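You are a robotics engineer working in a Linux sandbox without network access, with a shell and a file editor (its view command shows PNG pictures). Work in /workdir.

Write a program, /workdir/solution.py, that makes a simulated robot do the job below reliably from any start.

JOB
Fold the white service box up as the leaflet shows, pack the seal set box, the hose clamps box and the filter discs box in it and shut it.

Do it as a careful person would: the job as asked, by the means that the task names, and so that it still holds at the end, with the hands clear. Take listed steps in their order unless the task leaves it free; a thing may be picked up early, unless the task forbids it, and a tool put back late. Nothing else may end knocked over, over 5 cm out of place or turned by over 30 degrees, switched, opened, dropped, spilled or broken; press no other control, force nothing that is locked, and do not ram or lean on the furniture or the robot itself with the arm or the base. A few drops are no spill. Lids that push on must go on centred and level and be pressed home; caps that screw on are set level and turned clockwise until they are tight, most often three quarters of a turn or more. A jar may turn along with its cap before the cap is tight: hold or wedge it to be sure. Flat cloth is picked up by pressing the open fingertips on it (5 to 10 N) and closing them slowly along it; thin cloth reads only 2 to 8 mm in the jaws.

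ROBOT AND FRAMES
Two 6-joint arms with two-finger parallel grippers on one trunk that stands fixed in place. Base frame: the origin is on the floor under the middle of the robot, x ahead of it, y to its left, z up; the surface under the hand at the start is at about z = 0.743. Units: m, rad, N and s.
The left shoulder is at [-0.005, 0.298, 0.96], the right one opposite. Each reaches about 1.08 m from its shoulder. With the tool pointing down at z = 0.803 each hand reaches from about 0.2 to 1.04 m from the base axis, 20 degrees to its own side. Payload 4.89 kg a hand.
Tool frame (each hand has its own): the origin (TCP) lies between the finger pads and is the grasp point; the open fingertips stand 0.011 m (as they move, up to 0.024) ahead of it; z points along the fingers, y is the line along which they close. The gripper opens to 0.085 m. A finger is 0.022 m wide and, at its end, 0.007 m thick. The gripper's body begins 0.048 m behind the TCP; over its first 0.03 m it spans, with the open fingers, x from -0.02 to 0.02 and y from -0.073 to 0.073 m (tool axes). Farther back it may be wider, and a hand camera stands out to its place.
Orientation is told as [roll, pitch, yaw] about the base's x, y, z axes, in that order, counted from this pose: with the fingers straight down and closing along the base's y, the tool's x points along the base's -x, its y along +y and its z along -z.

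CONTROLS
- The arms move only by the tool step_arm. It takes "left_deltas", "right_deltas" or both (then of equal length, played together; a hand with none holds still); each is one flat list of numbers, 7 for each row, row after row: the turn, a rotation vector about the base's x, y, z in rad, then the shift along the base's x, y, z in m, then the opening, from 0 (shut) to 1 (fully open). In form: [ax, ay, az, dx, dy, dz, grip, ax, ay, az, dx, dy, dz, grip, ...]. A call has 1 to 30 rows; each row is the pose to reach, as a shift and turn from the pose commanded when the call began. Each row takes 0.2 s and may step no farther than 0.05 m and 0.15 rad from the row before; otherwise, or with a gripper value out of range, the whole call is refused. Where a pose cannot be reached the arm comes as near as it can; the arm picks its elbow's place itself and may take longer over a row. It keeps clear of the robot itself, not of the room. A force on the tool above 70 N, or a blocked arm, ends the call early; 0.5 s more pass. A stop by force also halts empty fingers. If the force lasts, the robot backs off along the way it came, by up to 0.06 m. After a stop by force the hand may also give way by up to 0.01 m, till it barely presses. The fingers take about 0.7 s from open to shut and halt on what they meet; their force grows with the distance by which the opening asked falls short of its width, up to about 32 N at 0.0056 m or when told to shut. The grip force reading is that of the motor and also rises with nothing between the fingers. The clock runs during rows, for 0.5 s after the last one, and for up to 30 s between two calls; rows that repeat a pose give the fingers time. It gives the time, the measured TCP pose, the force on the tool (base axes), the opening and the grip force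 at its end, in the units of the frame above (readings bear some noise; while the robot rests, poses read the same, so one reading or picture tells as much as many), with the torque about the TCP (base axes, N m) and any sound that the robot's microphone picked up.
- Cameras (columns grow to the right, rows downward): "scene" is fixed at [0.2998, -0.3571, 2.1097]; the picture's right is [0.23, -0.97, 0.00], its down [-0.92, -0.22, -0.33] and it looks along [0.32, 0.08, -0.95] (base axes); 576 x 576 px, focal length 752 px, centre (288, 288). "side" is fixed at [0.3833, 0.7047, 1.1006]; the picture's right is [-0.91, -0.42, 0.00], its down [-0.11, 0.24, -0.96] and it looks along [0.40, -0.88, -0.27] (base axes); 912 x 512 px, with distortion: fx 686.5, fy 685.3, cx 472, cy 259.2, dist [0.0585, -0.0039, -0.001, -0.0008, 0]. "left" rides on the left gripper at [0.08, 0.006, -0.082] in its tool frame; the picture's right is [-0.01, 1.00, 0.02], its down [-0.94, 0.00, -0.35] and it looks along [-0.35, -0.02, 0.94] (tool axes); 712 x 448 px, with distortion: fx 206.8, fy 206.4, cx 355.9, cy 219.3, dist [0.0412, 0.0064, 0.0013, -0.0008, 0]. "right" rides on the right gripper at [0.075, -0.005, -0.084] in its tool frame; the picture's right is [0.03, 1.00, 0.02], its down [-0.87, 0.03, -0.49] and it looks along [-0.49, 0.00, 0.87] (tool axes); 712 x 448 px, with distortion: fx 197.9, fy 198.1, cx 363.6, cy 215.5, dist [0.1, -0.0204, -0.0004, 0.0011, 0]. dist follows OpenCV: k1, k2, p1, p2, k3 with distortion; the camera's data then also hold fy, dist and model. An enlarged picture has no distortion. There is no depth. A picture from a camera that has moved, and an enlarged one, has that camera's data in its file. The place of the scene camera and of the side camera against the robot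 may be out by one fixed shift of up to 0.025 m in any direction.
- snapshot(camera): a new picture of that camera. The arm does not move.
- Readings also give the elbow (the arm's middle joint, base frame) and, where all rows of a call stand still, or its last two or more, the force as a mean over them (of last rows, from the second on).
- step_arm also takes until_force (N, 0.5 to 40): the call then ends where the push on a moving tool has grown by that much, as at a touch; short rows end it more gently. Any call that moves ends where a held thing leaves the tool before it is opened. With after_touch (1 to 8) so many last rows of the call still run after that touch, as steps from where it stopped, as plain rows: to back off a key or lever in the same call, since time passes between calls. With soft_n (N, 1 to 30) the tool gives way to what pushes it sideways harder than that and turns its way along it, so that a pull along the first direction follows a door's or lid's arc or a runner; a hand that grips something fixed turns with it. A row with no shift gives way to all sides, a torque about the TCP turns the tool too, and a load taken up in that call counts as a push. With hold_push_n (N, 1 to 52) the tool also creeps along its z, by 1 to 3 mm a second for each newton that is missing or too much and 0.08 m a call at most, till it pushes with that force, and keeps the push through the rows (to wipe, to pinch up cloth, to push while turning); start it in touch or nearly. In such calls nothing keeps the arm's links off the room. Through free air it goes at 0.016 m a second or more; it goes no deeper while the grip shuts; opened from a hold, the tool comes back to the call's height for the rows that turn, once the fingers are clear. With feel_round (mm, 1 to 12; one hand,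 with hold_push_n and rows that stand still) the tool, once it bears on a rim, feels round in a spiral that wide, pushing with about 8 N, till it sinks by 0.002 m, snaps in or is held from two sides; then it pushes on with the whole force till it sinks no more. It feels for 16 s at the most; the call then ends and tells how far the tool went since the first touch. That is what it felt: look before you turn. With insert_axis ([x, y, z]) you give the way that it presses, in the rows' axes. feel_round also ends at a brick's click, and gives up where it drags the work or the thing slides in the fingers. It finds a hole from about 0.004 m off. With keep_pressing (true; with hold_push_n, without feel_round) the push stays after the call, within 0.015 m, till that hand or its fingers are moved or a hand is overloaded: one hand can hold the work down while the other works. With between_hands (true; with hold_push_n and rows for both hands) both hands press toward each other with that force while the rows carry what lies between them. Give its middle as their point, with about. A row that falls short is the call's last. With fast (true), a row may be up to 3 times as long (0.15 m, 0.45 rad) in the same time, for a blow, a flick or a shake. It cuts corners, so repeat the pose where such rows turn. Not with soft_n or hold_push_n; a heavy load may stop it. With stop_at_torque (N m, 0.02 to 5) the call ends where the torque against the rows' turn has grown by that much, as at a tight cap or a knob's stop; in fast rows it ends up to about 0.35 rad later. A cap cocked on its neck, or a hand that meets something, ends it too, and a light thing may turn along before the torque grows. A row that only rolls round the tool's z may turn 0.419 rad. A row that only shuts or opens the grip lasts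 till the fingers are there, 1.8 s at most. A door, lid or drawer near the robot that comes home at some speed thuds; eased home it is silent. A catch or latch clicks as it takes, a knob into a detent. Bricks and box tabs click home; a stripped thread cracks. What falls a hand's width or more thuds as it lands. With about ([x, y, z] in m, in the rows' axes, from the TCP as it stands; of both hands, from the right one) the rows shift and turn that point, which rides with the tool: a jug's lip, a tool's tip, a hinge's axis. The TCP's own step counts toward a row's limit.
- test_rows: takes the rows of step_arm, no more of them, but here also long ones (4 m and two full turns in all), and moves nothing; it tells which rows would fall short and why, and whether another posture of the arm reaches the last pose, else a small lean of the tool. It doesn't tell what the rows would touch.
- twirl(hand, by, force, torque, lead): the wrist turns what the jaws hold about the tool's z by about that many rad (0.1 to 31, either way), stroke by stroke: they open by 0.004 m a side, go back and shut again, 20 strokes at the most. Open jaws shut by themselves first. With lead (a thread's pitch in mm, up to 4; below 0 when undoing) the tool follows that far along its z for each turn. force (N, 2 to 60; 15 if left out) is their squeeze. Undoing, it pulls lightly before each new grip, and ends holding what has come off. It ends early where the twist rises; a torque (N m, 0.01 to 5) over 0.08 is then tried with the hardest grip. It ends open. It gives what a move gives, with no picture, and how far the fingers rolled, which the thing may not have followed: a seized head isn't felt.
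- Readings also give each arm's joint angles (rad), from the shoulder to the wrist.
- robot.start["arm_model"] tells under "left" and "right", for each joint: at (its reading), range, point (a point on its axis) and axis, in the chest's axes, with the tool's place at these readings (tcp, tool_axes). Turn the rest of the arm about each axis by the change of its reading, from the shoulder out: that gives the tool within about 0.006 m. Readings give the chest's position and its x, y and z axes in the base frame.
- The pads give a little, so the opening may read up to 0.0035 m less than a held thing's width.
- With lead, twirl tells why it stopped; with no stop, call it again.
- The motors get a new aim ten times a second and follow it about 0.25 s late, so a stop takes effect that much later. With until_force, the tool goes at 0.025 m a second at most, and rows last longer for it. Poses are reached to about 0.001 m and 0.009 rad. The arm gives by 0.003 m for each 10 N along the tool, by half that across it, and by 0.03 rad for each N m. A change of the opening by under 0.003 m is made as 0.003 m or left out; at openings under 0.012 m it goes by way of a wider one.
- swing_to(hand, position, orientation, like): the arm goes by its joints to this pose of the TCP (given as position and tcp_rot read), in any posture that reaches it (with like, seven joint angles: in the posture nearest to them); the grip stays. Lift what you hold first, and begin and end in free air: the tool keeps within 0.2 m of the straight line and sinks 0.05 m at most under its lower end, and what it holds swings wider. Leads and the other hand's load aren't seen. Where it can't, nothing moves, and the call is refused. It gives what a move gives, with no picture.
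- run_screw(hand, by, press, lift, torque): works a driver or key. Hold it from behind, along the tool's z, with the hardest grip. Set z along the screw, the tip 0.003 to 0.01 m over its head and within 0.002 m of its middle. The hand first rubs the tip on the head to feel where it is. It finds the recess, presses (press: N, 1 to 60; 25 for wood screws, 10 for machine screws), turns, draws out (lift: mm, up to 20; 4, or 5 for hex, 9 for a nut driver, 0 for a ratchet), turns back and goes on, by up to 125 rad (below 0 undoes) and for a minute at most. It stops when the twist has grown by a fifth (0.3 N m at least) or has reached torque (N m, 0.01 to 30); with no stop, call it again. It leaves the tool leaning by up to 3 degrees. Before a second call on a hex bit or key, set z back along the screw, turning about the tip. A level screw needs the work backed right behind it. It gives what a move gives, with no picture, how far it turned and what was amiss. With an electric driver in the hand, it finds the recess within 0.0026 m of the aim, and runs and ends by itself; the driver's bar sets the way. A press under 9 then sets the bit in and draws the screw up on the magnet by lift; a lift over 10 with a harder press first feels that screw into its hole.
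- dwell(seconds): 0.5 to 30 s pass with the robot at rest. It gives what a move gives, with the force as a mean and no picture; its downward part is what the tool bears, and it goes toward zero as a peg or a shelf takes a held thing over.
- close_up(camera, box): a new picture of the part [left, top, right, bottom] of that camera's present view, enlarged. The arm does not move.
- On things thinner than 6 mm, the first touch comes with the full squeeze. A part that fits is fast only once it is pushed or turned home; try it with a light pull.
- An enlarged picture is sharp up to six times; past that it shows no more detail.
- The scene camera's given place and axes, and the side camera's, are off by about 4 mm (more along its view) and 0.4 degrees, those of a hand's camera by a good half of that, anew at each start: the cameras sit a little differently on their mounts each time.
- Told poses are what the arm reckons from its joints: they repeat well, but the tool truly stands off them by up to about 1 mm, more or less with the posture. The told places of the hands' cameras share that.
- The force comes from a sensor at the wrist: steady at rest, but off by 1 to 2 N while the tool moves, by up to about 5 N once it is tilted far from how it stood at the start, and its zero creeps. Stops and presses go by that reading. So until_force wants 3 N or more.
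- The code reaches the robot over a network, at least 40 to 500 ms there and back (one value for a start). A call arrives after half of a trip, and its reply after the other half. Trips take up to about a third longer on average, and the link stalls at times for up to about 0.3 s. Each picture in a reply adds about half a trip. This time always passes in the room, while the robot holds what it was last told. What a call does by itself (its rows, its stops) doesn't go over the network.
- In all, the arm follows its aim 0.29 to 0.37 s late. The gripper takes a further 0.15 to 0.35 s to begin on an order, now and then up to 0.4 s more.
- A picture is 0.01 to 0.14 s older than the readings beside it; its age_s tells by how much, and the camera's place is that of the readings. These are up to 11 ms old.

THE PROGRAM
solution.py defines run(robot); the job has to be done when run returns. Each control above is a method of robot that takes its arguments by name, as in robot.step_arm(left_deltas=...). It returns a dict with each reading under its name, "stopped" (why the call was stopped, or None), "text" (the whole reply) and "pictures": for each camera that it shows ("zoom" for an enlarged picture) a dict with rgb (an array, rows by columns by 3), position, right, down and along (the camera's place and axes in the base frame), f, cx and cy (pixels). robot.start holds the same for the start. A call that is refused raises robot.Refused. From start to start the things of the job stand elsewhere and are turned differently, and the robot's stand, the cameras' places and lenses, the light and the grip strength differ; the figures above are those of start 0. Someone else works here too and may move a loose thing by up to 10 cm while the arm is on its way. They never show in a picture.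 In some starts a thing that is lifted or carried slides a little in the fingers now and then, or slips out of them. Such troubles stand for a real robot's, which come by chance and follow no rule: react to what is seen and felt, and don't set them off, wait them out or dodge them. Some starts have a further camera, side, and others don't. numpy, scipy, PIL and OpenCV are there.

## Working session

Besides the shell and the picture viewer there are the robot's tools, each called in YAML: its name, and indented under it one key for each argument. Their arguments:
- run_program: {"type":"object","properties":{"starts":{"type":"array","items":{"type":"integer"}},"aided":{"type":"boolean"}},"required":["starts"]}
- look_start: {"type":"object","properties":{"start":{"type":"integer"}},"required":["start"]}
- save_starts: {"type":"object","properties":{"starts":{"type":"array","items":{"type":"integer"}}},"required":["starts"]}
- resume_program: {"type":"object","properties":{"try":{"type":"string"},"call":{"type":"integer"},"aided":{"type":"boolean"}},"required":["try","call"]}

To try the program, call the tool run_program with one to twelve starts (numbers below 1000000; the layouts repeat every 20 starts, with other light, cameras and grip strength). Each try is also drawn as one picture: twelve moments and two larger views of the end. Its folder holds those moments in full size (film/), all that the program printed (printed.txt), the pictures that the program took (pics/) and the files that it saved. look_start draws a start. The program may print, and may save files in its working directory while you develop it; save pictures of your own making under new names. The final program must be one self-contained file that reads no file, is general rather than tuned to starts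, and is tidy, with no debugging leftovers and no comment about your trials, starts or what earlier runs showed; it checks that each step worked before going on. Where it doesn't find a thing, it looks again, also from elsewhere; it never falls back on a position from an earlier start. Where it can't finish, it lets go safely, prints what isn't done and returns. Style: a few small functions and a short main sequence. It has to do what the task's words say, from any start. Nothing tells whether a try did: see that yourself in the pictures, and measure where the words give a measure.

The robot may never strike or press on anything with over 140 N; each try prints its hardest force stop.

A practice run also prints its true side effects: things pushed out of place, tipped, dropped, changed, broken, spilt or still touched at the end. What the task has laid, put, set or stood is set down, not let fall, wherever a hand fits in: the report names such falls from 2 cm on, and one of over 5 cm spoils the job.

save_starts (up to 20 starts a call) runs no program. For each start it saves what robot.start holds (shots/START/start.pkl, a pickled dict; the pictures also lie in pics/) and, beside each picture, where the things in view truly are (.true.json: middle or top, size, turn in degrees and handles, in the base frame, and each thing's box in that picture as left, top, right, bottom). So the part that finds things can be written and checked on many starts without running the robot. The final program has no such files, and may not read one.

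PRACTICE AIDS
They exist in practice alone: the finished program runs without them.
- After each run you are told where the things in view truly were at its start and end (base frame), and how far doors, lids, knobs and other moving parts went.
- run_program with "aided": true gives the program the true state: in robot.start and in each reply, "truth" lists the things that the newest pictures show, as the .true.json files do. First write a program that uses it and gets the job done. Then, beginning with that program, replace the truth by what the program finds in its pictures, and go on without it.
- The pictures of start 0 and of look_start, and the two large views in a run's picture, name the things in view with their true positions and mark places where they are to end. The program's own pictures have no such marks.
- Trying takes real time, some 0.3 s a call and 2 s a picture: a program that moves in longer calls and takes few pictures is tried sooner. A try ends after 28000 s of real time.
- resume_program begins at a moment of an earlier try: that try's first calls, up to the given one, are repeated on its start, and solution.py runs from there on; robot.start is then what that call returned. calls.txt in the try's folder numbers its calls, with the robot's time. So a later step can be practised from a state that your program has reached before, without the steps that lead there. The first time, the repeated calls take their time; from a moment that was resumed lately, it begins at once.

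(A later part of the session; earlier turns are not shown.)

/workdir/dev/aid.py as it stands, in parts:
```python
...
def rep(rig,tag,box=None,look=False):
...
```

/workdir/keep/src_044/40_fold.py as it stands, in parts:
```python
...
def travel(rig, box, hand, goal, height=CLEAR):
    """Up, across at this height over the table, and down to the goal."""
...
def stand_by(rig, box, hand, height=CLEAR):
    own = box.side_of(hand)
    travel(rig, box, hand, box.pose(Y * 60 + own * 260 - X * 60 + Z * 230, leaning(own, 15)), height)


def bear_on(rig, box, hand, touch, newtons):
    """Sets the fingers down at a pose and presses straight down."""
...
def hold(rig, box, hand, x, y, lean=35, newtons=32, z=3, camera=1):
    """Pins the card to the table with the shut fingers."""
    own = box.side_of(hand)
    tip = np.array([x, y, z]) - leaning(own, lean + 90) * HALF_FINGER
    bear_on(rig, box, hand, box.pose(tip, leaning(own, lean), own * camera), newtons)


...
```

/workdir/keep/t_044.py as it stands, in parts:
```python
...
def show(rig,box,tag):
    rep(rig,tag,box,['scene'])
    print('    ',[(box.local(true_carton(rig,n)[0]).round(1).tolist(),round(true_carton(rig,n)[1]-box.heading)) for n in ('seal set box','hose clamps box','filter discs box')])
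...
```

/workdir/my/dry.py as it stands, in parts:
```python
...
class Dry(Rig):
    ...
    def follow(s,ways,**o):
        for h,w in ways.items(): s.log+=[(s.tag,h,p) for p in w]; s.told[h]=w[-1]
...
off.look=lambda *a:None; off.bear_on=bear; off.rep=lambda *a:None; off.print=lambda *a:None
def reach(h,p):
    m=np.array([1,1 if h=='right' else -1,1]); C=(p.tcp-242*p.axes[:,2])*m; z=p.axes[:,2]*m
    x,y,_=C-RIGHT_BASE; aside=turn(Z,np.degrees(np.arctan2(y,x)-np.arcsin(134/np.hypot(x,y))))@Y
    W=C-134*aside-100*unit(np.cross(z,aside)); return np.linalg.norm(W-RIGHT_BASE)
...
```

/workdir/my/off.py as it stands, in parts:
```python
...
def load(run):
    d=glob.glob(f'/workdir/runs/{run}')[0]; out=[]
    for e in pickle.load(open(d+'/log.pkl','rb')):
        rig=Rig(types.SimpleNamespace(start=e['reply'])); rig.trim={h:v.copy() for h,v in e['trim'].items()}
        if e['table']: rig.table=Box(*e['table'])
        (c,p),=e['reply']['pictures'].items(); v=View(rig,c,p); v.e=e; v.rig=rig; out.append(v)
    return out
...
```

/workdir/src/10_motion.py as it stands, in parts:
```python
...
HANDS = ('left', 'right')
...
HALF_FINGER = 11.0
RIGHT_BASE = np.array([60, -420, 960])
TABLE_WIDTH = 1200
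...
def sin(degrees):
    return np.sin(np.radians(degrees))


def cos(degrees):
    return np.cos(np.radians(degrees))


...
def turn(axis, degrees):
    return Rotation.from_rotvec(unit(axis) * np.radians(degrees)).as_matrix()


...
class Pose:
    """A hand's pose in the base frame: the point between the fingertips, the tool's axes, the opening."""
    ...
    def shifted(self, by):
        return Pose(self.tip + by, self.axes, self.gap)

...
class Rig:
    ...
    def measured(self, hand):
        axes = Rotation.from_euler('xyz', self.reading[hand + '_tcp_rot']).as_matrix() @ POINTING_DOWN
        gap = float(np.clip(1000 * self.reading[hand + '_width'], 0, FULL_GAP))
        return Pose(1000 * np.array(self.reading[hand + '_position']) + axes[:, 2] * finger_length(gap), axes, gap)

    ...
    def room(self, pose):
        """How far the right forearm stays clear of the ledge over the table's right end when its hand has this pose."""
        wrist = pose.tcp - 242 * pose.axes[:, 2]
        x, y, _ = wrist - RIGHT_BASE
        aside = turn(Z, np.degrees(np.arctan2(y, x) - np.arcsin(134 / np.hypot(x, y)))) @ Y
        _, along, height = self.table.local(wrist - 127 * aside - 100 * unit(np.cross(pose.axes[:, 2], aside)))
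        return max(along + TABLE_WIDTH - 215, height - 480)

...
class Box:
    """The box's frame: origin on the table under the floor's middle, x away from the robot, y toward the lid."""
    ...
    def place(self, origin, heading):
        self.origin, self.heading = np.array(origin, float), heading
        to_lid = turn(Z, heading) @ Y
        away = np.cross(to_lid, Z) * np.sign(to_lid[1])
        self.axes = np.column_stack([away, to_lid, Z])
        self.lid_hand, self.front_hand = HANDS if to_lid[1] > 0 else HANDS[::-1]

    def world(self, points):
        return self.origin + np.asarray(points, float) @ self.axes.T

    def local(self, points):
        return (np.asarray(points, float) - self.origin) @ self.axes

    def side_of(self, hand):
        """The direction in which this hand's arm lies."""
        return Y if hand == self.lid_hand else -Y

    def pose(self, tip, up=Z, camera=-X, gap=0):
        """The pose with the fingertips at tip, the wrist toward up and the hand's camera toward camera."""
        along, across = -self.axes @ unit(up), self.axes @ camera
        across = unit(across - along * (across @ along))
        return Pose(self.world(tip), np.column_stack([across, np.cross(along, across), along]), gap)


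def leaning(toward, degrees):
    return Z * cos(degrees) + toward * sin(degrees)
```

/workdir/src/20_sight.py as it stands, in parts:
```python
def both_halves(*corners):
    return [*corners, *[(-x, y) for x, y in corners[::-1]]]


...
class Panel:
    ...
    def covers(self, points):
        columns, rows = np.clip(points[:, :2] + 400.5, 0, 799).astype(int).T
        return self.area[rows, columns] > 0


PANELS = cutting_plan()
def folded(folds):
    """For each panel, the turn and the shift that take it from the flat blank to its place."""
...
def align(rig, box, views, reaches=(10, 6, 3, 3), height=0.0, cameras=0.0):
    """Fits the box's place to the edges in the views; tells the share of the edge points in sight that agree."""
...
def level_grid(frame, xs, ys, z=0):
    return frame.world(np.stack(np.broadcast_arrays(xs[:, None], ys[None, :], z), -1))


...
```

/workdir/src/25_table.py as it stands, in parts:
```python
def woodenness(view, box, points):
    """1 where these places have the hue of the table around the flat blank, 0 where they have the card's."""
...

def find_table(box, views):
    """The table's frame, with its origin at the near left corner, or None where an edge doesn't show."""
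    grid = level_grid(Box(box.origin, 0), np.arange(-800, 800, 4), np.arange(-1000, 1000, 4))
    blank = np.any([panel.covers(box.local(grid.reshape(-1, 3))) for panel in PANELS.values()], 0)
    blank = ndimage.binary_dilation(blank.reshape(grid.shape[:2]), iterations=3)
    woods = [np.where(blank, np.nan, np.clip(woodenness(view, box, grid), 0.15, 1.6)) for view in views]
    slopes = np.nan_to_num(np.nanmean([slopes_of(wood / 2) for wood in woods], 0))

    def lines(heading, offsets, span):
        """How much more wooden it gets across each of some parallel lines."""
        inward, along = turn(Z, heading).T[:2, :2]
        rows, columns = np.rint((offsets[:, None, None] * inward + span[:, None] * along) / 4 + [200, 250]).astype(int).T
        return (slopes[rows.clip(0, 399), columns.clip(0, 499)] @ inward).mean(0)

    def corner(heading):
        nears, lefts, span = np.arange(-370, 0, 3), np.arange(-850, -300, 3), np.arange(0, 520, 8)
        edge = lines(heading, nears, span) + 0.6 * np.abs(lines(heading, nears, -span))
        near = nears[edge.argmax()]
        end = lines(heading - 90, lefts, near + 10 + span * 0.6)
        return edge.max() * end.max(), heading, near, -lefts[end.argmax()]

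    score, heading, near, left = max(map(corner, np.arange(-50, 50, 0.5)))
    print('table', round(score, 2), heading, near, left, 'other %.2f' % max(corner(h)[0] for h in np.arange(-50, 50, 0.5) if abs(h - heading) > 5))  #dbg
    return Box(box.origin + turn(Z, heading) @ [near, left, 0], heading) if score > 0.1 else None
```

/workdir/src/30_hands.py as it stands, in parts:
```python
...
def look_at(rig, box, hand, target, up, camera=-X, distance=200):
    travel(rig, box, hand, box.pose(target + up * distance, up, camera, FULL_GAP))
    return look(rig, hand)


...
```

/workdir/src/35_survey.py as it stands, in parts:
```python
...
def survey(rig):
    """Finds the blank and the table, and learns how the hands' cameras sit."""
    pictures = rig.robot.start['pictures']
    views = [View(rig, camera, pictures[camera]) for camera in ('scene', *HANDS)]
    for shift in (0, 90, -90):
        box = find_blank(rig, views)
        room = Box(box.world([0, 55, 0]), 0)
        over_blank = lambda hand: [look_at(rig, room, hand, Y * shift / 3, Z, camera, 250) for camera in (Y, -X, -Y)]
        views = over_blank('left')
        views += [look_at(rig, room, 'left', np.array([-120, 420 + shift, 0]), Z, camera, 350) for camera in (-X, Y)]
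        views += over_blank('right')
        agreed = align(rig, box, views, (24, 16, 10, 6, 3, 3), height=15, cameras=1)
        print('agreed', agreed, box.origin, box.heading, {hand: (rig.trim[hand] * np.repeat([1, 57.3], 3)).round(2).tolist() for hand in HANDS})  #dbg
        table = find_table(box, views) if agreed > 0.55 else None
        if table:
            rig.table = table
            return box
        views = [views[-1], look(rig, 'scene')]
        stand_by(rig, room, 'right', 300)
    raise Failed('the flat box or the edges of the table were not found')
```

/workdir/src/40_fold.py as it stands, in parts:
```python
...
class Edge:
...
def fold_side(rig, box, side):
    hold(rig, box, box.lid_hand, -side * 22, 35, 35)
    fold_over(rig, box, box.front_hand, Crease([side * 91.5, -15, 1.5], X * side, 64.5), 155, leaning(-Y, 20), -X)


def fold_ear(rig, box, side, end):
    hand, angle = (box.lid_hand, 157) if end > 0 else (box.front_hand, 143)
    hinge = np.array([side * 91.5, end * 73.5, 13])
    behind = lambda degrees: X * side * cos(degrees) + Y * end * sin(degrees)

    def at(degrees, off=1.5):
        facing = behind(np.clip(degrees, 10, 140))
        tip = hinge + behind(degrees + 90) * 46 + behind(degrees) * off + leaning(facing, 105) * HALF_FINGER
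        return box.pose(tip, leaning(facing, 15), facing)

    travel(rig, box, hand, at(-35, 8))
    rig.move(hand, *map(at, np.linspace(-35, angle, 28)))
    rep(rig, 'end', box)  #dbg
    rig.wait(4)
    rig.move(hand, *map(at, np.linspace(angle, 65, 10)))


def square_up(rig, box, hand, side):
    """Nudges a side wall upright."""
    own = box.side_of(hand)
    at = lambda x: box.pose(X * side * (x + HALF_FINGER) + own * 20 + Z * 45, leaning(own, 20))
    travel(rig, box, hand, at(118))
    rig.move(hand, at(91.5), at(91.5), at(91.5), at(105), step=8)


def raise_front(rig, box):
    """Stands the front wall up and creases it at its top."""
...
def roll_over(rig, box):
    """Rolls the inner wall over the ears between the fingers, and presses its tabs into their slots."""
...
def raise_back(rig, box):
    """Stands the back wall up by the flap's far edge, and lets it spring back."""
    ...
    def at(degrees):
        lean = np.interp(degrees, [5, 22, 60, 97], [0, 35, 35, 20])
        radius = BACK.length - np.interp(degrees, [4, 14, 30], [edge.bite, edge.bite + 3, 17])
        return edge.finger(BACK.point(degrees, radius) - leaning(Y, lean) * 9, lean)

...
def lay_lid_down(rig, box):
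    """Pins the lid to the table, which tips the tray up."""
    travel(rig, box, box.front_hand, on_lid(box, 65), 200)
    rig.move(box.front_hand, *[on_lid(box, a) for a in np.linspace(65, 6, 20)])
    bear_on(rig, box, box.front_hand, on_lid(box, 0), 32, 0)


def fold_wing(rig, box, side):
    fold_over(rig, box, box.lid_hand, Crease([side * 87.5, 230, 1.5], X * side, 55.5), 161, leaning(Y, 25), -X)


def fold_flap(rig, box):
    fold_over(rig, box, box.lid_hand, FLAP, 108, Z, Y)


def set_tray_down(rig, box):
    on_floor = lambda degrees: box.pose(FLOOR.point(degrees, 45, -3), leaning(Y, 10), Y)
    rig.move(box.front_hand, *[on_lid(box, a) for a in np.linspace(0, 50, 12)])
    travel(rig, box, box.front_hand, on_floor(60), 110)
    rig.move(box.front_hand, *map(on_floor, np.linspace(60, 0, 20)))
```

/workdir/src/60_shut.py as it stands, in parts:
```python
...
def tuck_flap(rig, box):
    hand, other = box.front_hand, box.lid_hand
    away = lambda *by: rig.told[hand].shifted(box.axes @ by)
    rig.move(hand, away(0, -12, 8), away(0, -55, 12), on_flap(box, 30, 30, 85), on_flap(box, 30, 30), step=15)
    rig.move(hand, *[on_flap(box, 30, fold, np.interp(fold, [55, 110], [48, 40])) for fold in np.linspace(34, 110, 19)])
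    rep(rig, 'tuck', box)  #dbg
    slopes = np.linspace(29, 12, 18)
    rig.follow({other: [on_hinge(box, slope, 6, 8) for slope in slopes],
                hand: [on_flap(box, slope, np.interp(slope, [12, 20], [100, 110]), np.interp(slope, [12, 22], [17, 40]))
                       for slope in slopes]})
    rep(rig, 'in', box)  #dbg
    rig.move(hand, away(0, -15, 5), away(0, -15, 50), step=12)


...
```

View /workdir/my/a.png

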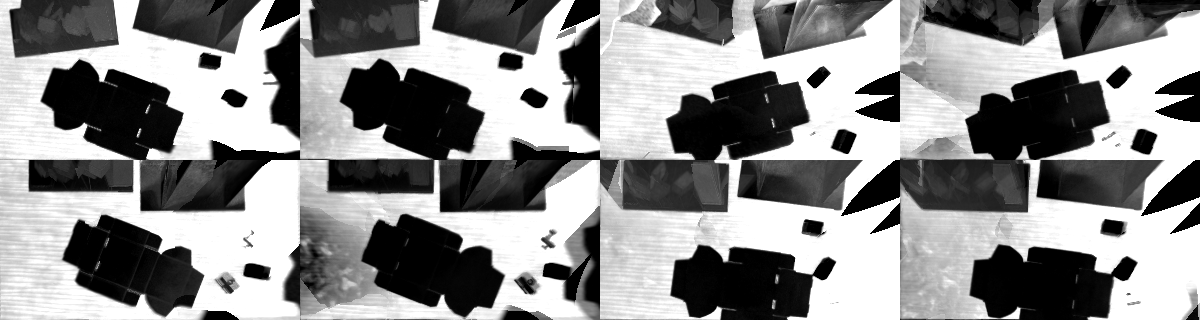

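```bash
cd /workdir
python3 - <<'E'
s=open('src/25_table.py').read()
s=s.replace('''def find_table(box, views):
    """The table's frame, with its origin at the near left corner, or None where an edge doesn't show."""
''','''class Table(Box):
    """The table's frame, with its origin at the near left corner, and a map of the large things at its back."""

    def __init__(self, corner, heading, box, views):
        super().__init__(corner, heading)
        grid = level_grid(self, np.arange(0, 700, 5), -np.arange(0, TABLE_WIDTH, 5))
        taken = (np.nanmax([woodenness(view, box, grid) for view in views], 0) < 0.45) & ~under_blank(box, grid)
        taken[:50] = False
        self.distances = 5 * ndimage.distance_transform_edt(~ndimage.binary_opening(taken, iterations=10)) - 10

    def free(self, points):
        """How far these points lie from the things at the back."""
        rows, columns, _ = (self.local(points) / [5, -5, 1]).T
        return ndimage.map_coordinates(self.distances, [rows, columns], order=0, mode='nearest')


def under_blank(box, grid):
    covered = np.any([panel.covers(box.local(grid.reshape(-1, 3))) for panel in PANELS.values()], 0)
    return ndimage.binary_dilation(covered.reshape(grid.shape[:2]), iterations=3)


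def find_table(box, views):
    """The table, from its near edge and its left end; None where they don't show."""
''')
i=s.index("    blank = np.any([panel"); j=s.index("    woods = [")
s=s[:i]+"    blank = under_blank(box, grid)\n"+s[j:]
s=s.replace("return Box(box.origin + turn(Z, heading) @ [near, left, 0], heading) if score > 0.1 else None","return Table(box.origin + turn(Z, heading) @ [near, left, 0], heading, box, views) if score > 0.14 else None")
open('src/25_table.py','w').write(s)
s=open('src/10_motion.py').read()
s=s.replace("RIGHT_BASE = np.array([60, -420, 960])","ARM_BASE = {'left': np.array([60, 420, 960]), 'right': np.array([60, -420, 960])}").replace("RIGHT_BASE","ARM_BASE['right']")
open('src/10_motion.py','w').write(s)
s=open('src/35_survey.py').read()
s=s.replace("np.array([-120, 420 + shift, 0]), Z, camera, 350) for camera in (-X, Y)]","np.array([-100, y + shift, 0]), Z, camera, 350)\n                  for y, camera in ((350, Y), (420, -X))]")
s=s.replace("            return box\n","            return box, views\n")
s+='''

def spare_room(rig, box):
    """The least room that the arms have to spare while they fold the blank at this place."""
    wrists = {box.lid_hand: both_halves((190, 125), (164, 342), (0, 500)),
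              box.front_hand: both_halves((190, -125), (0, -290), (0, 100))}
    flat = lambda points: box.world(np.column_stack([points, np.zeros(len(points))]))
    reaches = np.concatenate([np.hypot(*(flat(wrists[hand]) - ARM_BASE[hand]).T[:2]) for hand in HANDS])
    return min(*reaches - 280, *900 - reaches, *[rig.room(box.pose([x, y, 0])) for x, y in wrists['right']],
               *rig.table.free(flat([(215, y) for y in range(-170, 330, 50)])),
               *-rig.table.local(flat([(0, -240), (0, 370)]))[:, 1])


def slide_blank(rig, box, goal):
    """Drags the flat blank to a place under two hands, which also feel the table's height."""
    for hand, y in ((box.front_hand, -50), (box.lid_hand, 200)):
        hold(rig, box, hand, 0, y, 20, 12)
    level = np.mean([rig.measured(hand).tip[2] for hand in HANDS]) - HALF_FINGER * sin(20) - 3
    print('level', level, [rig.measured(hand).tip[2] for hand in HANDS])  #dbg
    shift, angle = (goal.origin - box.origin) * [1, 1, 0], (goal.heading - box.heading + 180) % 360 - 180

    def carried(pose, share):
        spin = turn(Z, angle * min(1, 1.5 * share))
        return Pose(box.origin + shift * share + spin @ (pose.tip - box.origin), spin @ pose.axes, 0)

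    rig.follow({hand: [carried(rig.told[hand], share) for share in np.linspace(0, 1, 30)] for hand in HANDS})
    rep(rig, 'slid', box)  #dbg
    rig.follow({hand: [rig.told[hand].shifted(Z * z) for z in (4, 8, 20, 50)] for hand in HANDS})
    box.place([*goal.origin[:2], level], goal.heading)


def make_room(rig, box):
    heading = rig.table.heading + 180 * (cos(box.heading - rig.table.heading) < 0)
    places = [Box(rig.table.world([x, y, 0]), heading) for x in (120, 180, 200, 220) for y in range(-650, -250, 10)]
    goal = max(places, key=lambda place: spare_room(rig, place))
    print('goal', rig.table.local(goal.origin), goal.origin, spare_room(rig, goal))  #dbg
    slide_blank(rig, box, goal)
'''
open('src/35_survey.py','w').write(s)
s=open('src/40_fold.py').read()
s=s.replace("np.clip(degrees, 10, 140)","np.clip(degrees, 30, 140)").replace("travel(rig, box, hand, at(-35, 8))","travel(rig, box, hand, at(-35, 8), 100)").replace("travel(rig, box, hand, at(118))","travel(rig, box, hand, at(118), 100)")
open('src/40_fold.py','w').write(s)
s=open('src/60_shut.py').read()
s=s.replace("away(0, -12, 8), away(0, -55, 12), on_flap","away(0, -12, 8), box.pose([0, -133, 80], leaning(-Y, 35), -Y), on_flap")
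open('src/60_shut.py','w').write(s)
E
sed -i "s/^def reach(h,p):/RIGHT_BASE=ARM_BASE['right']\ndef reach(h,p):/" my/dry.py
cat >> dev/aid.py <<'E'
def names(box):
    m=1 if box.lid_hand=='left' else -1; N={'front wall':'front','wall top':'top','inner wall':'inner','back wall':'back','lid':'lid','lid flap':'flap'}
    for w,s in (('left',-m),('right',m)): N.update({w+' side':('side',s),w+' lid wing':('wing',s),w+' front ear':('ear',s,-1),w+' back ear':('ear',s,1)})
    return N
def cheat(rig,box,tag):
    T=TRUTH; tilt=T['B']['tilt']
    box.folds={v:T['B '+k]['now'] for k,v in names(box).items() if 'B '+k in T}; box.folds['floor']=tilt
    P=folded(box.folds); a=[];b=[]
    for k,v in names(box).items():
        if 'B '+k in FRESH:
            h={'front':(0,-76.5),'top':(0,-141.7),'inner':(0,-148),'back':(0,76.5),'lid':(0,141.5),'flap':(0,284.3)}.get(v) or (v[1]*{'side':91.5,'wing':87.3,'ear':124.5}[v[0]],{'side':0,'wing':213}.get(v[0],73.5*v[-1]))
            a.append(P[v][0]@[*h,1.5]+P[v][1]); b.append(np.array(T['B '+k]['pivot'])*1000)
    a=box.world(a); b=np.array(b); za=(a-a.mean(0))[:,:2]@[1,1j]; zb=(b-b.mean(0))[:,:2]@[1,1j]; h=np.degrees(np.angle(np.sum(zb*za.conj())))
    t=Box(b.mean(0)+turn(Z,h)@(box.origin-a.mean(0)),box.heading+h); t.folds=dict(box.folds)
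    LOG[-1]['true']=(t.origin.copy(),t.heading,t.folds); LOG[-1]['tag']=tag
    return t
E
cat > dev/t.py <<'E'
def inspect(rig,box,hand,tag,y=0):
    view=look_at(rig,box,hand,Y*y,leaning(box.side_of(hand),20))
    t=cheat(rig,box,tag); was=box.local(t.origin),round(t.heading-box.heading,1)
    q=align(rig,box,[view]); rep(rig,'%s moved %s %s; fit %.2f err %s %.1f'%(tag,*was,q,t.local(box.origin),box.heading-t.heading),box)
    if np.abs(t.local(box.origin)[:2]).max()>2: box.place([*t.origin[:2],box.origin[2]],t.heading)
def trial(rig):
    box,views=survey(rig); L,F=box.lid_hand,box.front_hand
    old=Box(box.origin,box.heading)
    make_room(rig,box)
    old.origin[2]=box.origin[2]; align(rig,old,views,(4,3,3,3),cameras=3)
    stand_by(rig,box,L); inspect(rig,box,F,'flat')
    for side in (1,-1):
        fold_side(rig,box,side); inspect(rig,box,F,'side')
    for side in (1,-1):
        fold_ear(rig,box,side,-1)
    inspect(rig,box,F,'ears'); stand_by(rig,box,L); hold(rig,box,F,0,-10,25)
    for side in (1,-1):
        fold_ear(rig,box,side,1); square_up(rig,box,L,side)
    inspect(rig,box,L,'back ears'); stand_by(rig,box,F); hold(rig,box,L,0,30,25); inspect(rig,box,F,'held')
    raise_front(rig,box); inspect(rig,box,F,'front',-40)
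    roll_over(rig,box); inspect(rig,box,F,'tray')
    stand_by(rig,box,L); bear_on(rig,box,F,box.pose([0,0,3],leaning(-Y,10),-X),30); inspect(rig,box,L,'held',150)
    raise_back(rig,box); inspect(rig,box,L,'back',150); stand_by(rig,box,L)
    lay_lid_down(rig,box); inspect(rig,box,L,'laid',250)
    for side in (1,-1): fold_wing(rig,box,side)
    fold_flap(rig,box); inspect(rig,box,L,'wings',250); stand_by(rig,box,L)
    set_tray_down(rig,box); inspect(rig,box,F,'ready')
E
./d.sh
```

```text
(no output)
```

run_program:
  starts: [0,1,15,16]
  aided: true

```text
start 0: the program ran to its end; ended at 248 s after 78 calls; force stops 0; side effects: kit pack is still touched; picture: runs/046_start0/film.png
truly, at the start (base frame, m): white service box middle [0.679, -0.151, 0.745], turned -32.0 degrees; seal set box middle [0.77, -0.555, 0.752], turned -166.0 degrees; white service box inside top [0.68, -0.149, 0.746], turned -32.0 degrees; hose clamps box middle [0.725, -0.455, 0.753], turned 131.0 degrees; filter discs box middle [0.6, -0.465, 0.752], turned 48.0 degrees; white service box left back ear middle [0.627, 0.002, 0.745], turned to 0.0 degrees (shut 90.0, open 0.0); white service box left side middle [0.573, -0.086, 0.745], turned to -0.0 degrees (shut 90.0, open 0.0); white service box left lid wing middle [0.698, 0.092, 0.745], turned to 0.0 degrees (shut 90.0, open 0.0); white service box left front ear middle [0.519, -0.173, 0.745], turned to -0.0 degrees (shut 90.0, open 0.0); white service box back wall middle [0.736, -0.058, 0.745], turned to -0.0 degrees (shut 90.0, open 0.0); white service box inner wall middle [0.584, -0.304, 0.745], turned to -0.0 degrees (shut 90.0, open 0.0); white service box lid middle [0.791, 0.031, 0.745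], turned to -0.0 degrees (shut 90.0, open 0.0); white service box wall top middle [0.602, -0.274, 0.745], turned to -0.0 degrees (shut 90.0, open 0.0); white service box front wall middle [0.621, -0.244, 0.745], turned to -0.0 degrees (shut 90.0, open 0.0); white service box right front ear middle [0.73, -0.303, 0.745], turned to -0.0 degrees (shut 90.0, open 0.0); white service box lid flap middle [0.843, 0.115, 0.745], turned to -0.0 degrees (shut 90.0, open 0.0)
truly, at the end (base frame, m): white service box middle [0.705, 0.024, 0.745], turned -19.0 degrees; seal set box middle [0.77, -0.555, 0.752], turned -166.0 degrees; white service box inside top [0.705, 0.026, 0.746], turned -19.0 degrees; hose clamps box middle [0.725, -0.455, 0.753], turned 131.0 degrees; filter discs box middle [0.6, -0.465, 0.752], turned 48.0 degrees; white service box left front ear middle [0.618, -0.028, 0.781], turned to 82.2 degrees (shut 90.0, open 0.0); white service box right front ear middle [0.744, -0.071, 0.781], turned to 82.0 degrees (shut 90.0, open 0.0); white service box right side middle [0.796, -0.006, 0.777], turned to 82.3 degrees (shut 90.0, open 0.0); white service box left side middle [0.615, 0.054, 0.777], turned to 83.6 degrees (shut 90.0, open 0.0); white service box front wall middle [0.67, -0.08, 0.745], turned to 0.0 degrees (shut 90.0, open 0.0); white service box right back ear middle [0.837, 0.086, 0.776], turned to -19.4 degrees (shut 90.0, open 0.0); white service box back wall middle [0.739, 0.128, 0.745], turned to 0.0 degrees (shut 90.0, open 0.0); white service box wall top middle [0.659, -0.114, 0.745], turned to -0.0 degrees (shut 90.0, open 0.0); white service box right lid wing middle [0.879, 0.194, 0.745], turned to 0.1 degrees (shut 90.0, open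 0.0); white service box left back ear middle [0.635, 0.153, 0.776], turned to -23.8 degrees (shut 90.0, open 0.0); white service box inner wall middle [0.647, -0.147, 0.745], turned to -0.0 degrees (shut 90.0, open 0.0)
truly, parts that move: white service box left back ear turns from 90 (shut) to 0 (open) degrees: 0 at the start, -47.9 to 0 on the way, -23.8 at the end; white service box left side turns from 90 (shut) to 0 (open) degrees: -0 at the start, -0 to 152.1 on the way, 83.6 at the end; white service box left lid wing turns from 90 (shut) to 0 (open) degrees: 0 at the start, 0 to 0.1 on the way, 0.1 at the end; white service box left front ear turns from 90 (shut) to 0 (open) degrees: -0 at the start, -47.9 to 141.8 on the way, 82.2 at the end; white service box back wall turns from 90 (shut) to 0 (open) degrees: -0 at the start, -0 to -0 on the way, 0 at the end; white service box inner wall turns from 90 (shut) to 0 (open) degrees: -0 at the start, -0 to -0 on the way, -0 at the end; white service box lid turns from 90 (shut) to 0 (open) degrees: -0 at the start, -0 to -0 on the way, -0 at the end; white service box wall top turns from 90 (shut) to 0 (open) degrees: -0 at the start, -0 to -0 on the way, -0 at the end

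start 1: the program ran to its end; ended at 328 s after 101 calls; force stops 1, the hardest at 70 N; side effects: kit pack is still touched; picture: runs/046_start1/film.png
truly, at the start (base frame, m): white service box middle [0.452, -0.092, 0.741], turned -25.0 degrees; seal set box middle [0.629, -0.43, 0.748], turned -105.0 degrees; white service box inside top [0.453, -0.091, 0.742], turned -25.0 degrees; hose clamps box middle [0.481, -0.509, 0.748], turned -125.0 degrees; filter discs box middle [0.547, -0.635, 0.749], turned 88.0 degrees; white service box right back ear middle [0.608, -0.052, 0.741], turned to 0.0 degrees (shut 90.0, open 0.0); white service box right side middle [0.564, -0.145, 0.741], turned to -0.0 degrees (shut 90.0, open 0.0); white service box back wall middle [0.498, 0.007, 0.741], turned to -0.0 degrees (shut 90.0, open 0.0); white service box right lid wing middle [0.645, 0.056, 0.741], turned to 0.0 degrees (shut 90.0, open 0.0); white service box lid middle [0.543, 0.101, 0.741], turned to -0.0 degrees (shut 90.0, open 0.0); white service box right front ear middle [0.52, -0.238, 0.741], turned to -0.0 degrees (shut 90.0, open 0.0); white service box inner wall middle [0.375, -0.256, 0.741], turned to -0.0 degrees (shut 90.0, open 0.0); white service box front wall middle [0.405, -0.191, 0.741], turned to -0.0 degrees (shut 90.0, open 0.0); white service box left back ear middle [0.384, 0.053, 0.741], turned to 0.0 degrees (shut 90.0, open 0.0); white service box left side middle [0.34, -0.039, 0.741], turned to -0.0 degrees (shut 90.0, open 0.0); white service box wall top middle [0.39, -0.224, 0.741], turned to -0.0 degrees (shut 90.0, open 0.0)
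truly, at the end (base frame, m): white service box middle [0.455, -0.091, 0.741], turned -25.0 degrees; seal set box middle [0.629, -0.43, 0.748], turned -105.0 degrees; white service box inside top [0.455, -0.089, 0.742], turned -25.0 degrees; hose clamps box middle [0.481, -0.509, 0.748], turned -125.0 degrees; filter discs box middle [0.547, -0.635, 0.749], turned 88.0 degrees; white service box inner wall middle [0.379, -0.254, 0.741], turned to -0.0 degrees (shut 90.0, open 0.0); white service box left back ear middle [0.428, 0.001, 0.774], turned to 91.6 degrees (shut 90.0, open 0.0); white service box right back ear middle [0.542, -0.05, 0.773], turned to 90.2 degrees (shut 90.0, open 0.0); white service box wall top middle [0.394, -0.222, 0.741], turned to 0.0 degrees (shut 90.0, open 0.0); white service box back wall middle [0.5, 0.009, 0.741], turned to 0.0 degrees (shut 90.0, open 0.0); white service box left side middle [0.371, -0.052, 0.773], turned to 88.9 degrees (shut 90.0, open 0.0); white service box right side middle [0.538, -0.129, 0.773], turned to 89.3 degrees (shut 90.0, open 0.0); white service box front wall middle [0.409, -0.19, 0.741], turned to 0.0 degrees (shut 90.0, open 0.0); white service box left front ear middle [0.365, -0.134, 0.774], turned to 83.0 degrees (shut 90.0, open 0.0); white service box right front ear middle [0.479, -0.187, 0.773], turned to 81.6 degrees (shut 90.0, open 0.0); white service box lid middle [0.544, 0.103, 0.741], turned to -0.0 degrees (shut 90.0, open 0.0)
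truly, parts that move: white service box right back ear turns from 90 (shut) to 0 (open) degrees: 0 at the start, -46.8 to 154.8 on the way, 90.2 at the end; white service box right side turns from 90 (shut) to 0 (open) degrees: -0 at the start, -0 to 151.8 on the way, 89.3 at the end; white service box back wall turns from 90 (shut) to 0 (open) degrees: -0 at the start, -0 to -0 on the way, 0 at the end; white service box right lid wing turns from 90 (shut) to 0 (open) degrees: 0 at the start, 0 to 0 on the way, 0 at the end; white service box lid turns from 90 (shut) to 0 (open) degrees: -0 at the start, -0 to -0 on the way, -0 at the end; white service box right front ear turns from 90 (shut) to 0 (open) degrees: -0 at the start, -46.8 to 140.5 on the way, 81.6 at the end; white service box inner wall turns from 90 (shut) to 0 (open) degrees: -0 at the start, -0 to -0 on the way, -0 at the end; white service box front wall turns from 90 (shut) to 0 (open) degrees: -0 at the start, -0 to -0 on the way, 0 at the end

start 15: the program ran to its end; ended at 601 s after 190 calls; force stops 0; side effects: none; picture: runs/046_start15/film.png
truly, at the start (base frame, m): white service box middle [0.576, 0.096, 0.733], turned 158.0 degrees; seal set box middle [0.482, -0.33, 0.74], turned -141.0 degrees; white service box inside top [0.576, 0.095, 0.734], turned 158.0 degrees; hose clamps box middle [0.524, -0.446, 0.74], turned 78.0 degrees; filter discs box middle [0.652, -0.414, 0.74], turned 48.0 degrees; white service box back wall middle [0.535, -0.005, 0.733], turned to -0.0 degrees (shut 90.0, open 0.0); white service box right side middle [0.461, 0.143, 0.733], turned to -0.0 degrees (shut 90.0, open 0.0); white service box left side middle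 [0.691, 0.049, 0.733], turned to -0.0 degrees (shut 90.0, open 0.0); white service box right back ear middle [0.423, 0.048, 0.733], turned to 0.0 degrees (shut 90.0, open 0.0); white service box left back ear middle [0.652, -0.046, 0.733], turned to 0.0 degrees (shut 90.0, open 0.0); white service box front wall middle [0.618, 0.197, 0.733], turned to -0.0 degrees (shut 90.0, open 0.0); white service box lid middle [0.496, -0.101, 0.733], turned to 0.0 degrees (shut 90.0, open 0.0); white service box wall top middle [0.631, 0.231, 0.733], turned to -0.0 degrees (shut 90.0, open 0.0); white service box right front ear middle [0.501, 0.238, 0.733], turned to -0.0 degrees (shut 90.0, open 0.0); white service box left front ear middle [0.73, 0.144, 0.733], turned to -0.0 degrees (shut 90.0, open 0.0); white service box right lid wing middle [0.391, -0.062, 0.733], turned to 0.0 degrees (shut 90.0, open 0.0)
truly, at the end (base frame, m): white service box middle [0.557, 0.238, 0.733], turned 175.0 degrees; seal set box middle [0.482, -0.33, 0.74], turned -141.0 degrees; white service box inside top [0.556, 0.236, 0.734], turned 175.0 degrees; hose clamps box middle [0.524, -0.446, 0.74], turned 78.0 degrees; filter discs box middle [0.652, -0.414, 0.74], turned 48.0 degrees; white service box wall top middle [0.563, 0.311, 0.798], turned to 83.5 degrees (shut 90.0, open 0.0); white service box inner wall middle [0.563, 0.307, 0.766], turned to 95.8 degrees (shut 90.0, open 0.0); white service box front wall middle [0.564, 0.314, 0.765], turned to 89.6 degrees (shut 90.0, open 0.0); white service box left front ear middle [0.626, 0.305, 0.766], turned to 89.6 degrees (shut 90.0, open 0.0); white service box right front ear middle [0.501, 0.316, 0.766], turned to 89.6 degrees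 (shut 90.0, open 0.0); white service box lid flap middle [0.533, -0.016, 0.865], turned to 62.1 degrees (shut 90.0, open 0.0); white service box left side middle [0.648, 0.229, 0.765], turned to 88.9 degrees (shut 90.0, open 0.0); white service box right side middle [0.465, 0.246, 0.765], turned to 88.9 degrees (shut 90.0, open 0.0); white service box left back ear middle [0.612, 0.16, 0.766], turned to 91.4 degrees (shut 90.0, open 0.0); white service box right back ear middle [0.488, 0.17, 0.766], turned to 89.3 degrees (shut 90.0, open 0.0); white service box back wall middle [0.547, 0.132, 0.748], turned to 27.0 degrees (shut 90.0, open 0.0)
truly, parts that move: white service box back wall turns from 90 (shut) to 0 (open) degrees: -0 at the start, -0 to 85.4 on the way, 27 at the end; white service box right side turns from 90 (shut) to 0 (open) degrees: -0 at the start, -0 to 153.1 on the way, 88.9 at the end; white service box left side turns from 90 (shut) to 0 (open) degrees: -0 at the start, -0 to 151.5 on the way, 88.9 at the end; white service box right back ear turns from 90 (shut) to 0 (open) degrees: 0 at the start, -51.6 to 154.6 on the way, 89.3 at the end; white service box left back ear turns from 90 (shut) to 0 (open) degrees: 0 at the start, -45.6 to 157.8 on the way, 91.4 at the end; white service box front wall turns from 90 (shut) to 0 (open) degrees: -0 at the start, -0 to 90.8 on the way, 89.6 at the end; white service box lid turns from 90 (shut) to 0 (open) degrees: 0 at the start, 0 to 6.5 on the way, 4.7 at the end; white service box wall top turns from 90 (shut) to 0 (open) degrees: -0 at the start, -0 to 83.6 on the way, 83.5 at the end

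start 16: the program ran to its end; ended at 621 s after 194 calls; force stops 0; side effects: none; picture: runs/046_start16/film.png
truly, at the start (base frame, m): white service box middle [0.553, 0.049, 0.75], turned 5.0 degrees; seal set box middle [0.832, -0.101, 0.756], turned 94.0 degrees; white service box inside top [0.553, 0.051, 0.751], turned 5.0 degrees; hose clamps box middle [0.688, -0.185, 0.757], turned 161.0 degrees; filter discs box middle [0.582, -0.233, 0.757], turned 113.0 degrees; white service box back wall middle [0.543, 0.158, 0.75], turned to -0.0 degrees (shut 90.0, open 0.0); white service box right back ear middle [0.667, 0.163, 0.75], turned to 0.0 degrees (shut 90.0, open 0.0); white service box left back ear middle [0.42, 0.14, 0.75], turned to 0.0 degrees (shut 90.0, open 0.0); white service box lid middle [0.533, 0.262, 0.75], turned to -0.0 degrees (shut 90.0, open 0.0); white service box right side middle [0.676, 0.061, 0.75], turned to -0.0 degrees (shut 90.0, open 0.0); white service box left side middle [0.429, 0.038, 0.75], turned to -0.0 degrees (shut 90.0, open 0.0); white service box inner wall middle [0.569, -0.13, 0.75], turned to -0.0 degrees (shut 90.0, open 0.0); white service box right lid wing middle [0.644, 0.275, 0.75], turned to 0.0 degrees (shut 90.0, open 0.0); white service box left lid wing middle [0.422, 0.255, 0.75], turned to 0.0 degrees (shut 90.0, open 0.0); white service box front wall middle [0.563, -0.059, 0.75], turned to -0.0 degrees (shut 90.0, open 0.0); white service box wall top middle [0.566, -0.095, 0.75], turned to -0.0 degrees (shut 90.0, open 0.0)
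truly, at the end (base frame, m): white service box middle [0.594, 0.133, 0.75], turned 11.0 degrees; seal set box middle [0.832, -0.101, 0.756], turned 94.0 degrees; white service box inside top [0.594, 0.135, 0.751], turned 11.0 degrees; hose clamps box middle [0.688, -0.185, 0.757], turned 161.0 degrees; filter discs box middle [0.582, -0.233, 0.757], turned 113.0 degrees; white service box inner wall middle [0.614, 0.036, 0.816], turned to 69.8 degrees (shut 90.0, open 0.0); white service box wall top middle [0.619, 0.01, 0.796], turned to 37.1 degrees (shut 90.0, open 0.0); white service box right front ear middle [0.671, 0.071, 0.783], turned to 84.0 degrees (shut 90.0, open 0.0); white service box left front ear middle [0.548, 0.046, 0.783], turned to 85.4 degrees (shut 90.0, open 0.0); white service box front wall middle [0.614, 0.034, 0.771], turned to 41.8 degrees (shut 90.0, open 0.0); white service box lid flap middle [0.542, 0.391, 0.87], turned to 61.2 degrees (shut 90.0, open 0.0); white service box right side middle [0.685, 0.151, 0.782], turned to 87.7 degrees (shut 90.0, open 0.0); white service box left side middle [0.504, 0.115, 0.782], turned to 89.0 degrees (shut 90.0, open 0.0); white service box right back ear middle [0.642, 0.216, 0.783], turned to 91.5 degrees (shut 90.0, open 0.0); white service box left back ear middle [0.518, 0.193, 0.783], turned to 89.3 degrees (shut 90.0, open 0.0); white service box back wall middle [0.573, 0.237, 0.763], turned to 23.3 degrees (shut 90.0, open 0.0)
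truly, parts that move: white service box back wall turns from 90 (shut) to 0 (open) degrees: -0 at the start, -0.1 to 84.8 on the way, 23.3 at the end; white service box right back ear turns from 90 (shut) to 0 (open) degrees: 0 at the start, -37.9 to 156.9 on the way, 91.5 at the end; white service box left back ear turns from 90 (shut) to 0 (open) degrees: 0 at the start, -47.5 to 154.1 on the way, 89.3 at the end; white service box lid turns from 90 (shut) to 0 (open) degrees: -0 at the start, -0 to 18.9 on the way, 4.6 at the end; white service box right side turns from 90 (shut) to 0 (open) degrees: -0 at the start, -0 to 149.5 on the way, 87.7 at the end; white service box left side turns from 90 (shut) to 0 (open) degrees: -0 at the start, -0 to 152 on the way, 89 at the end; white service box inner wall turns from 90 (shut) to 0 (open) degrees: -0 at the start, -0 to 117.7 on the way, 69.8 at the end; white service box right lid wing turns from 90 (shut) to 0 (open) degrees: 0 at the start, 0 to 163.5 on the way, 96.3 at the end
```

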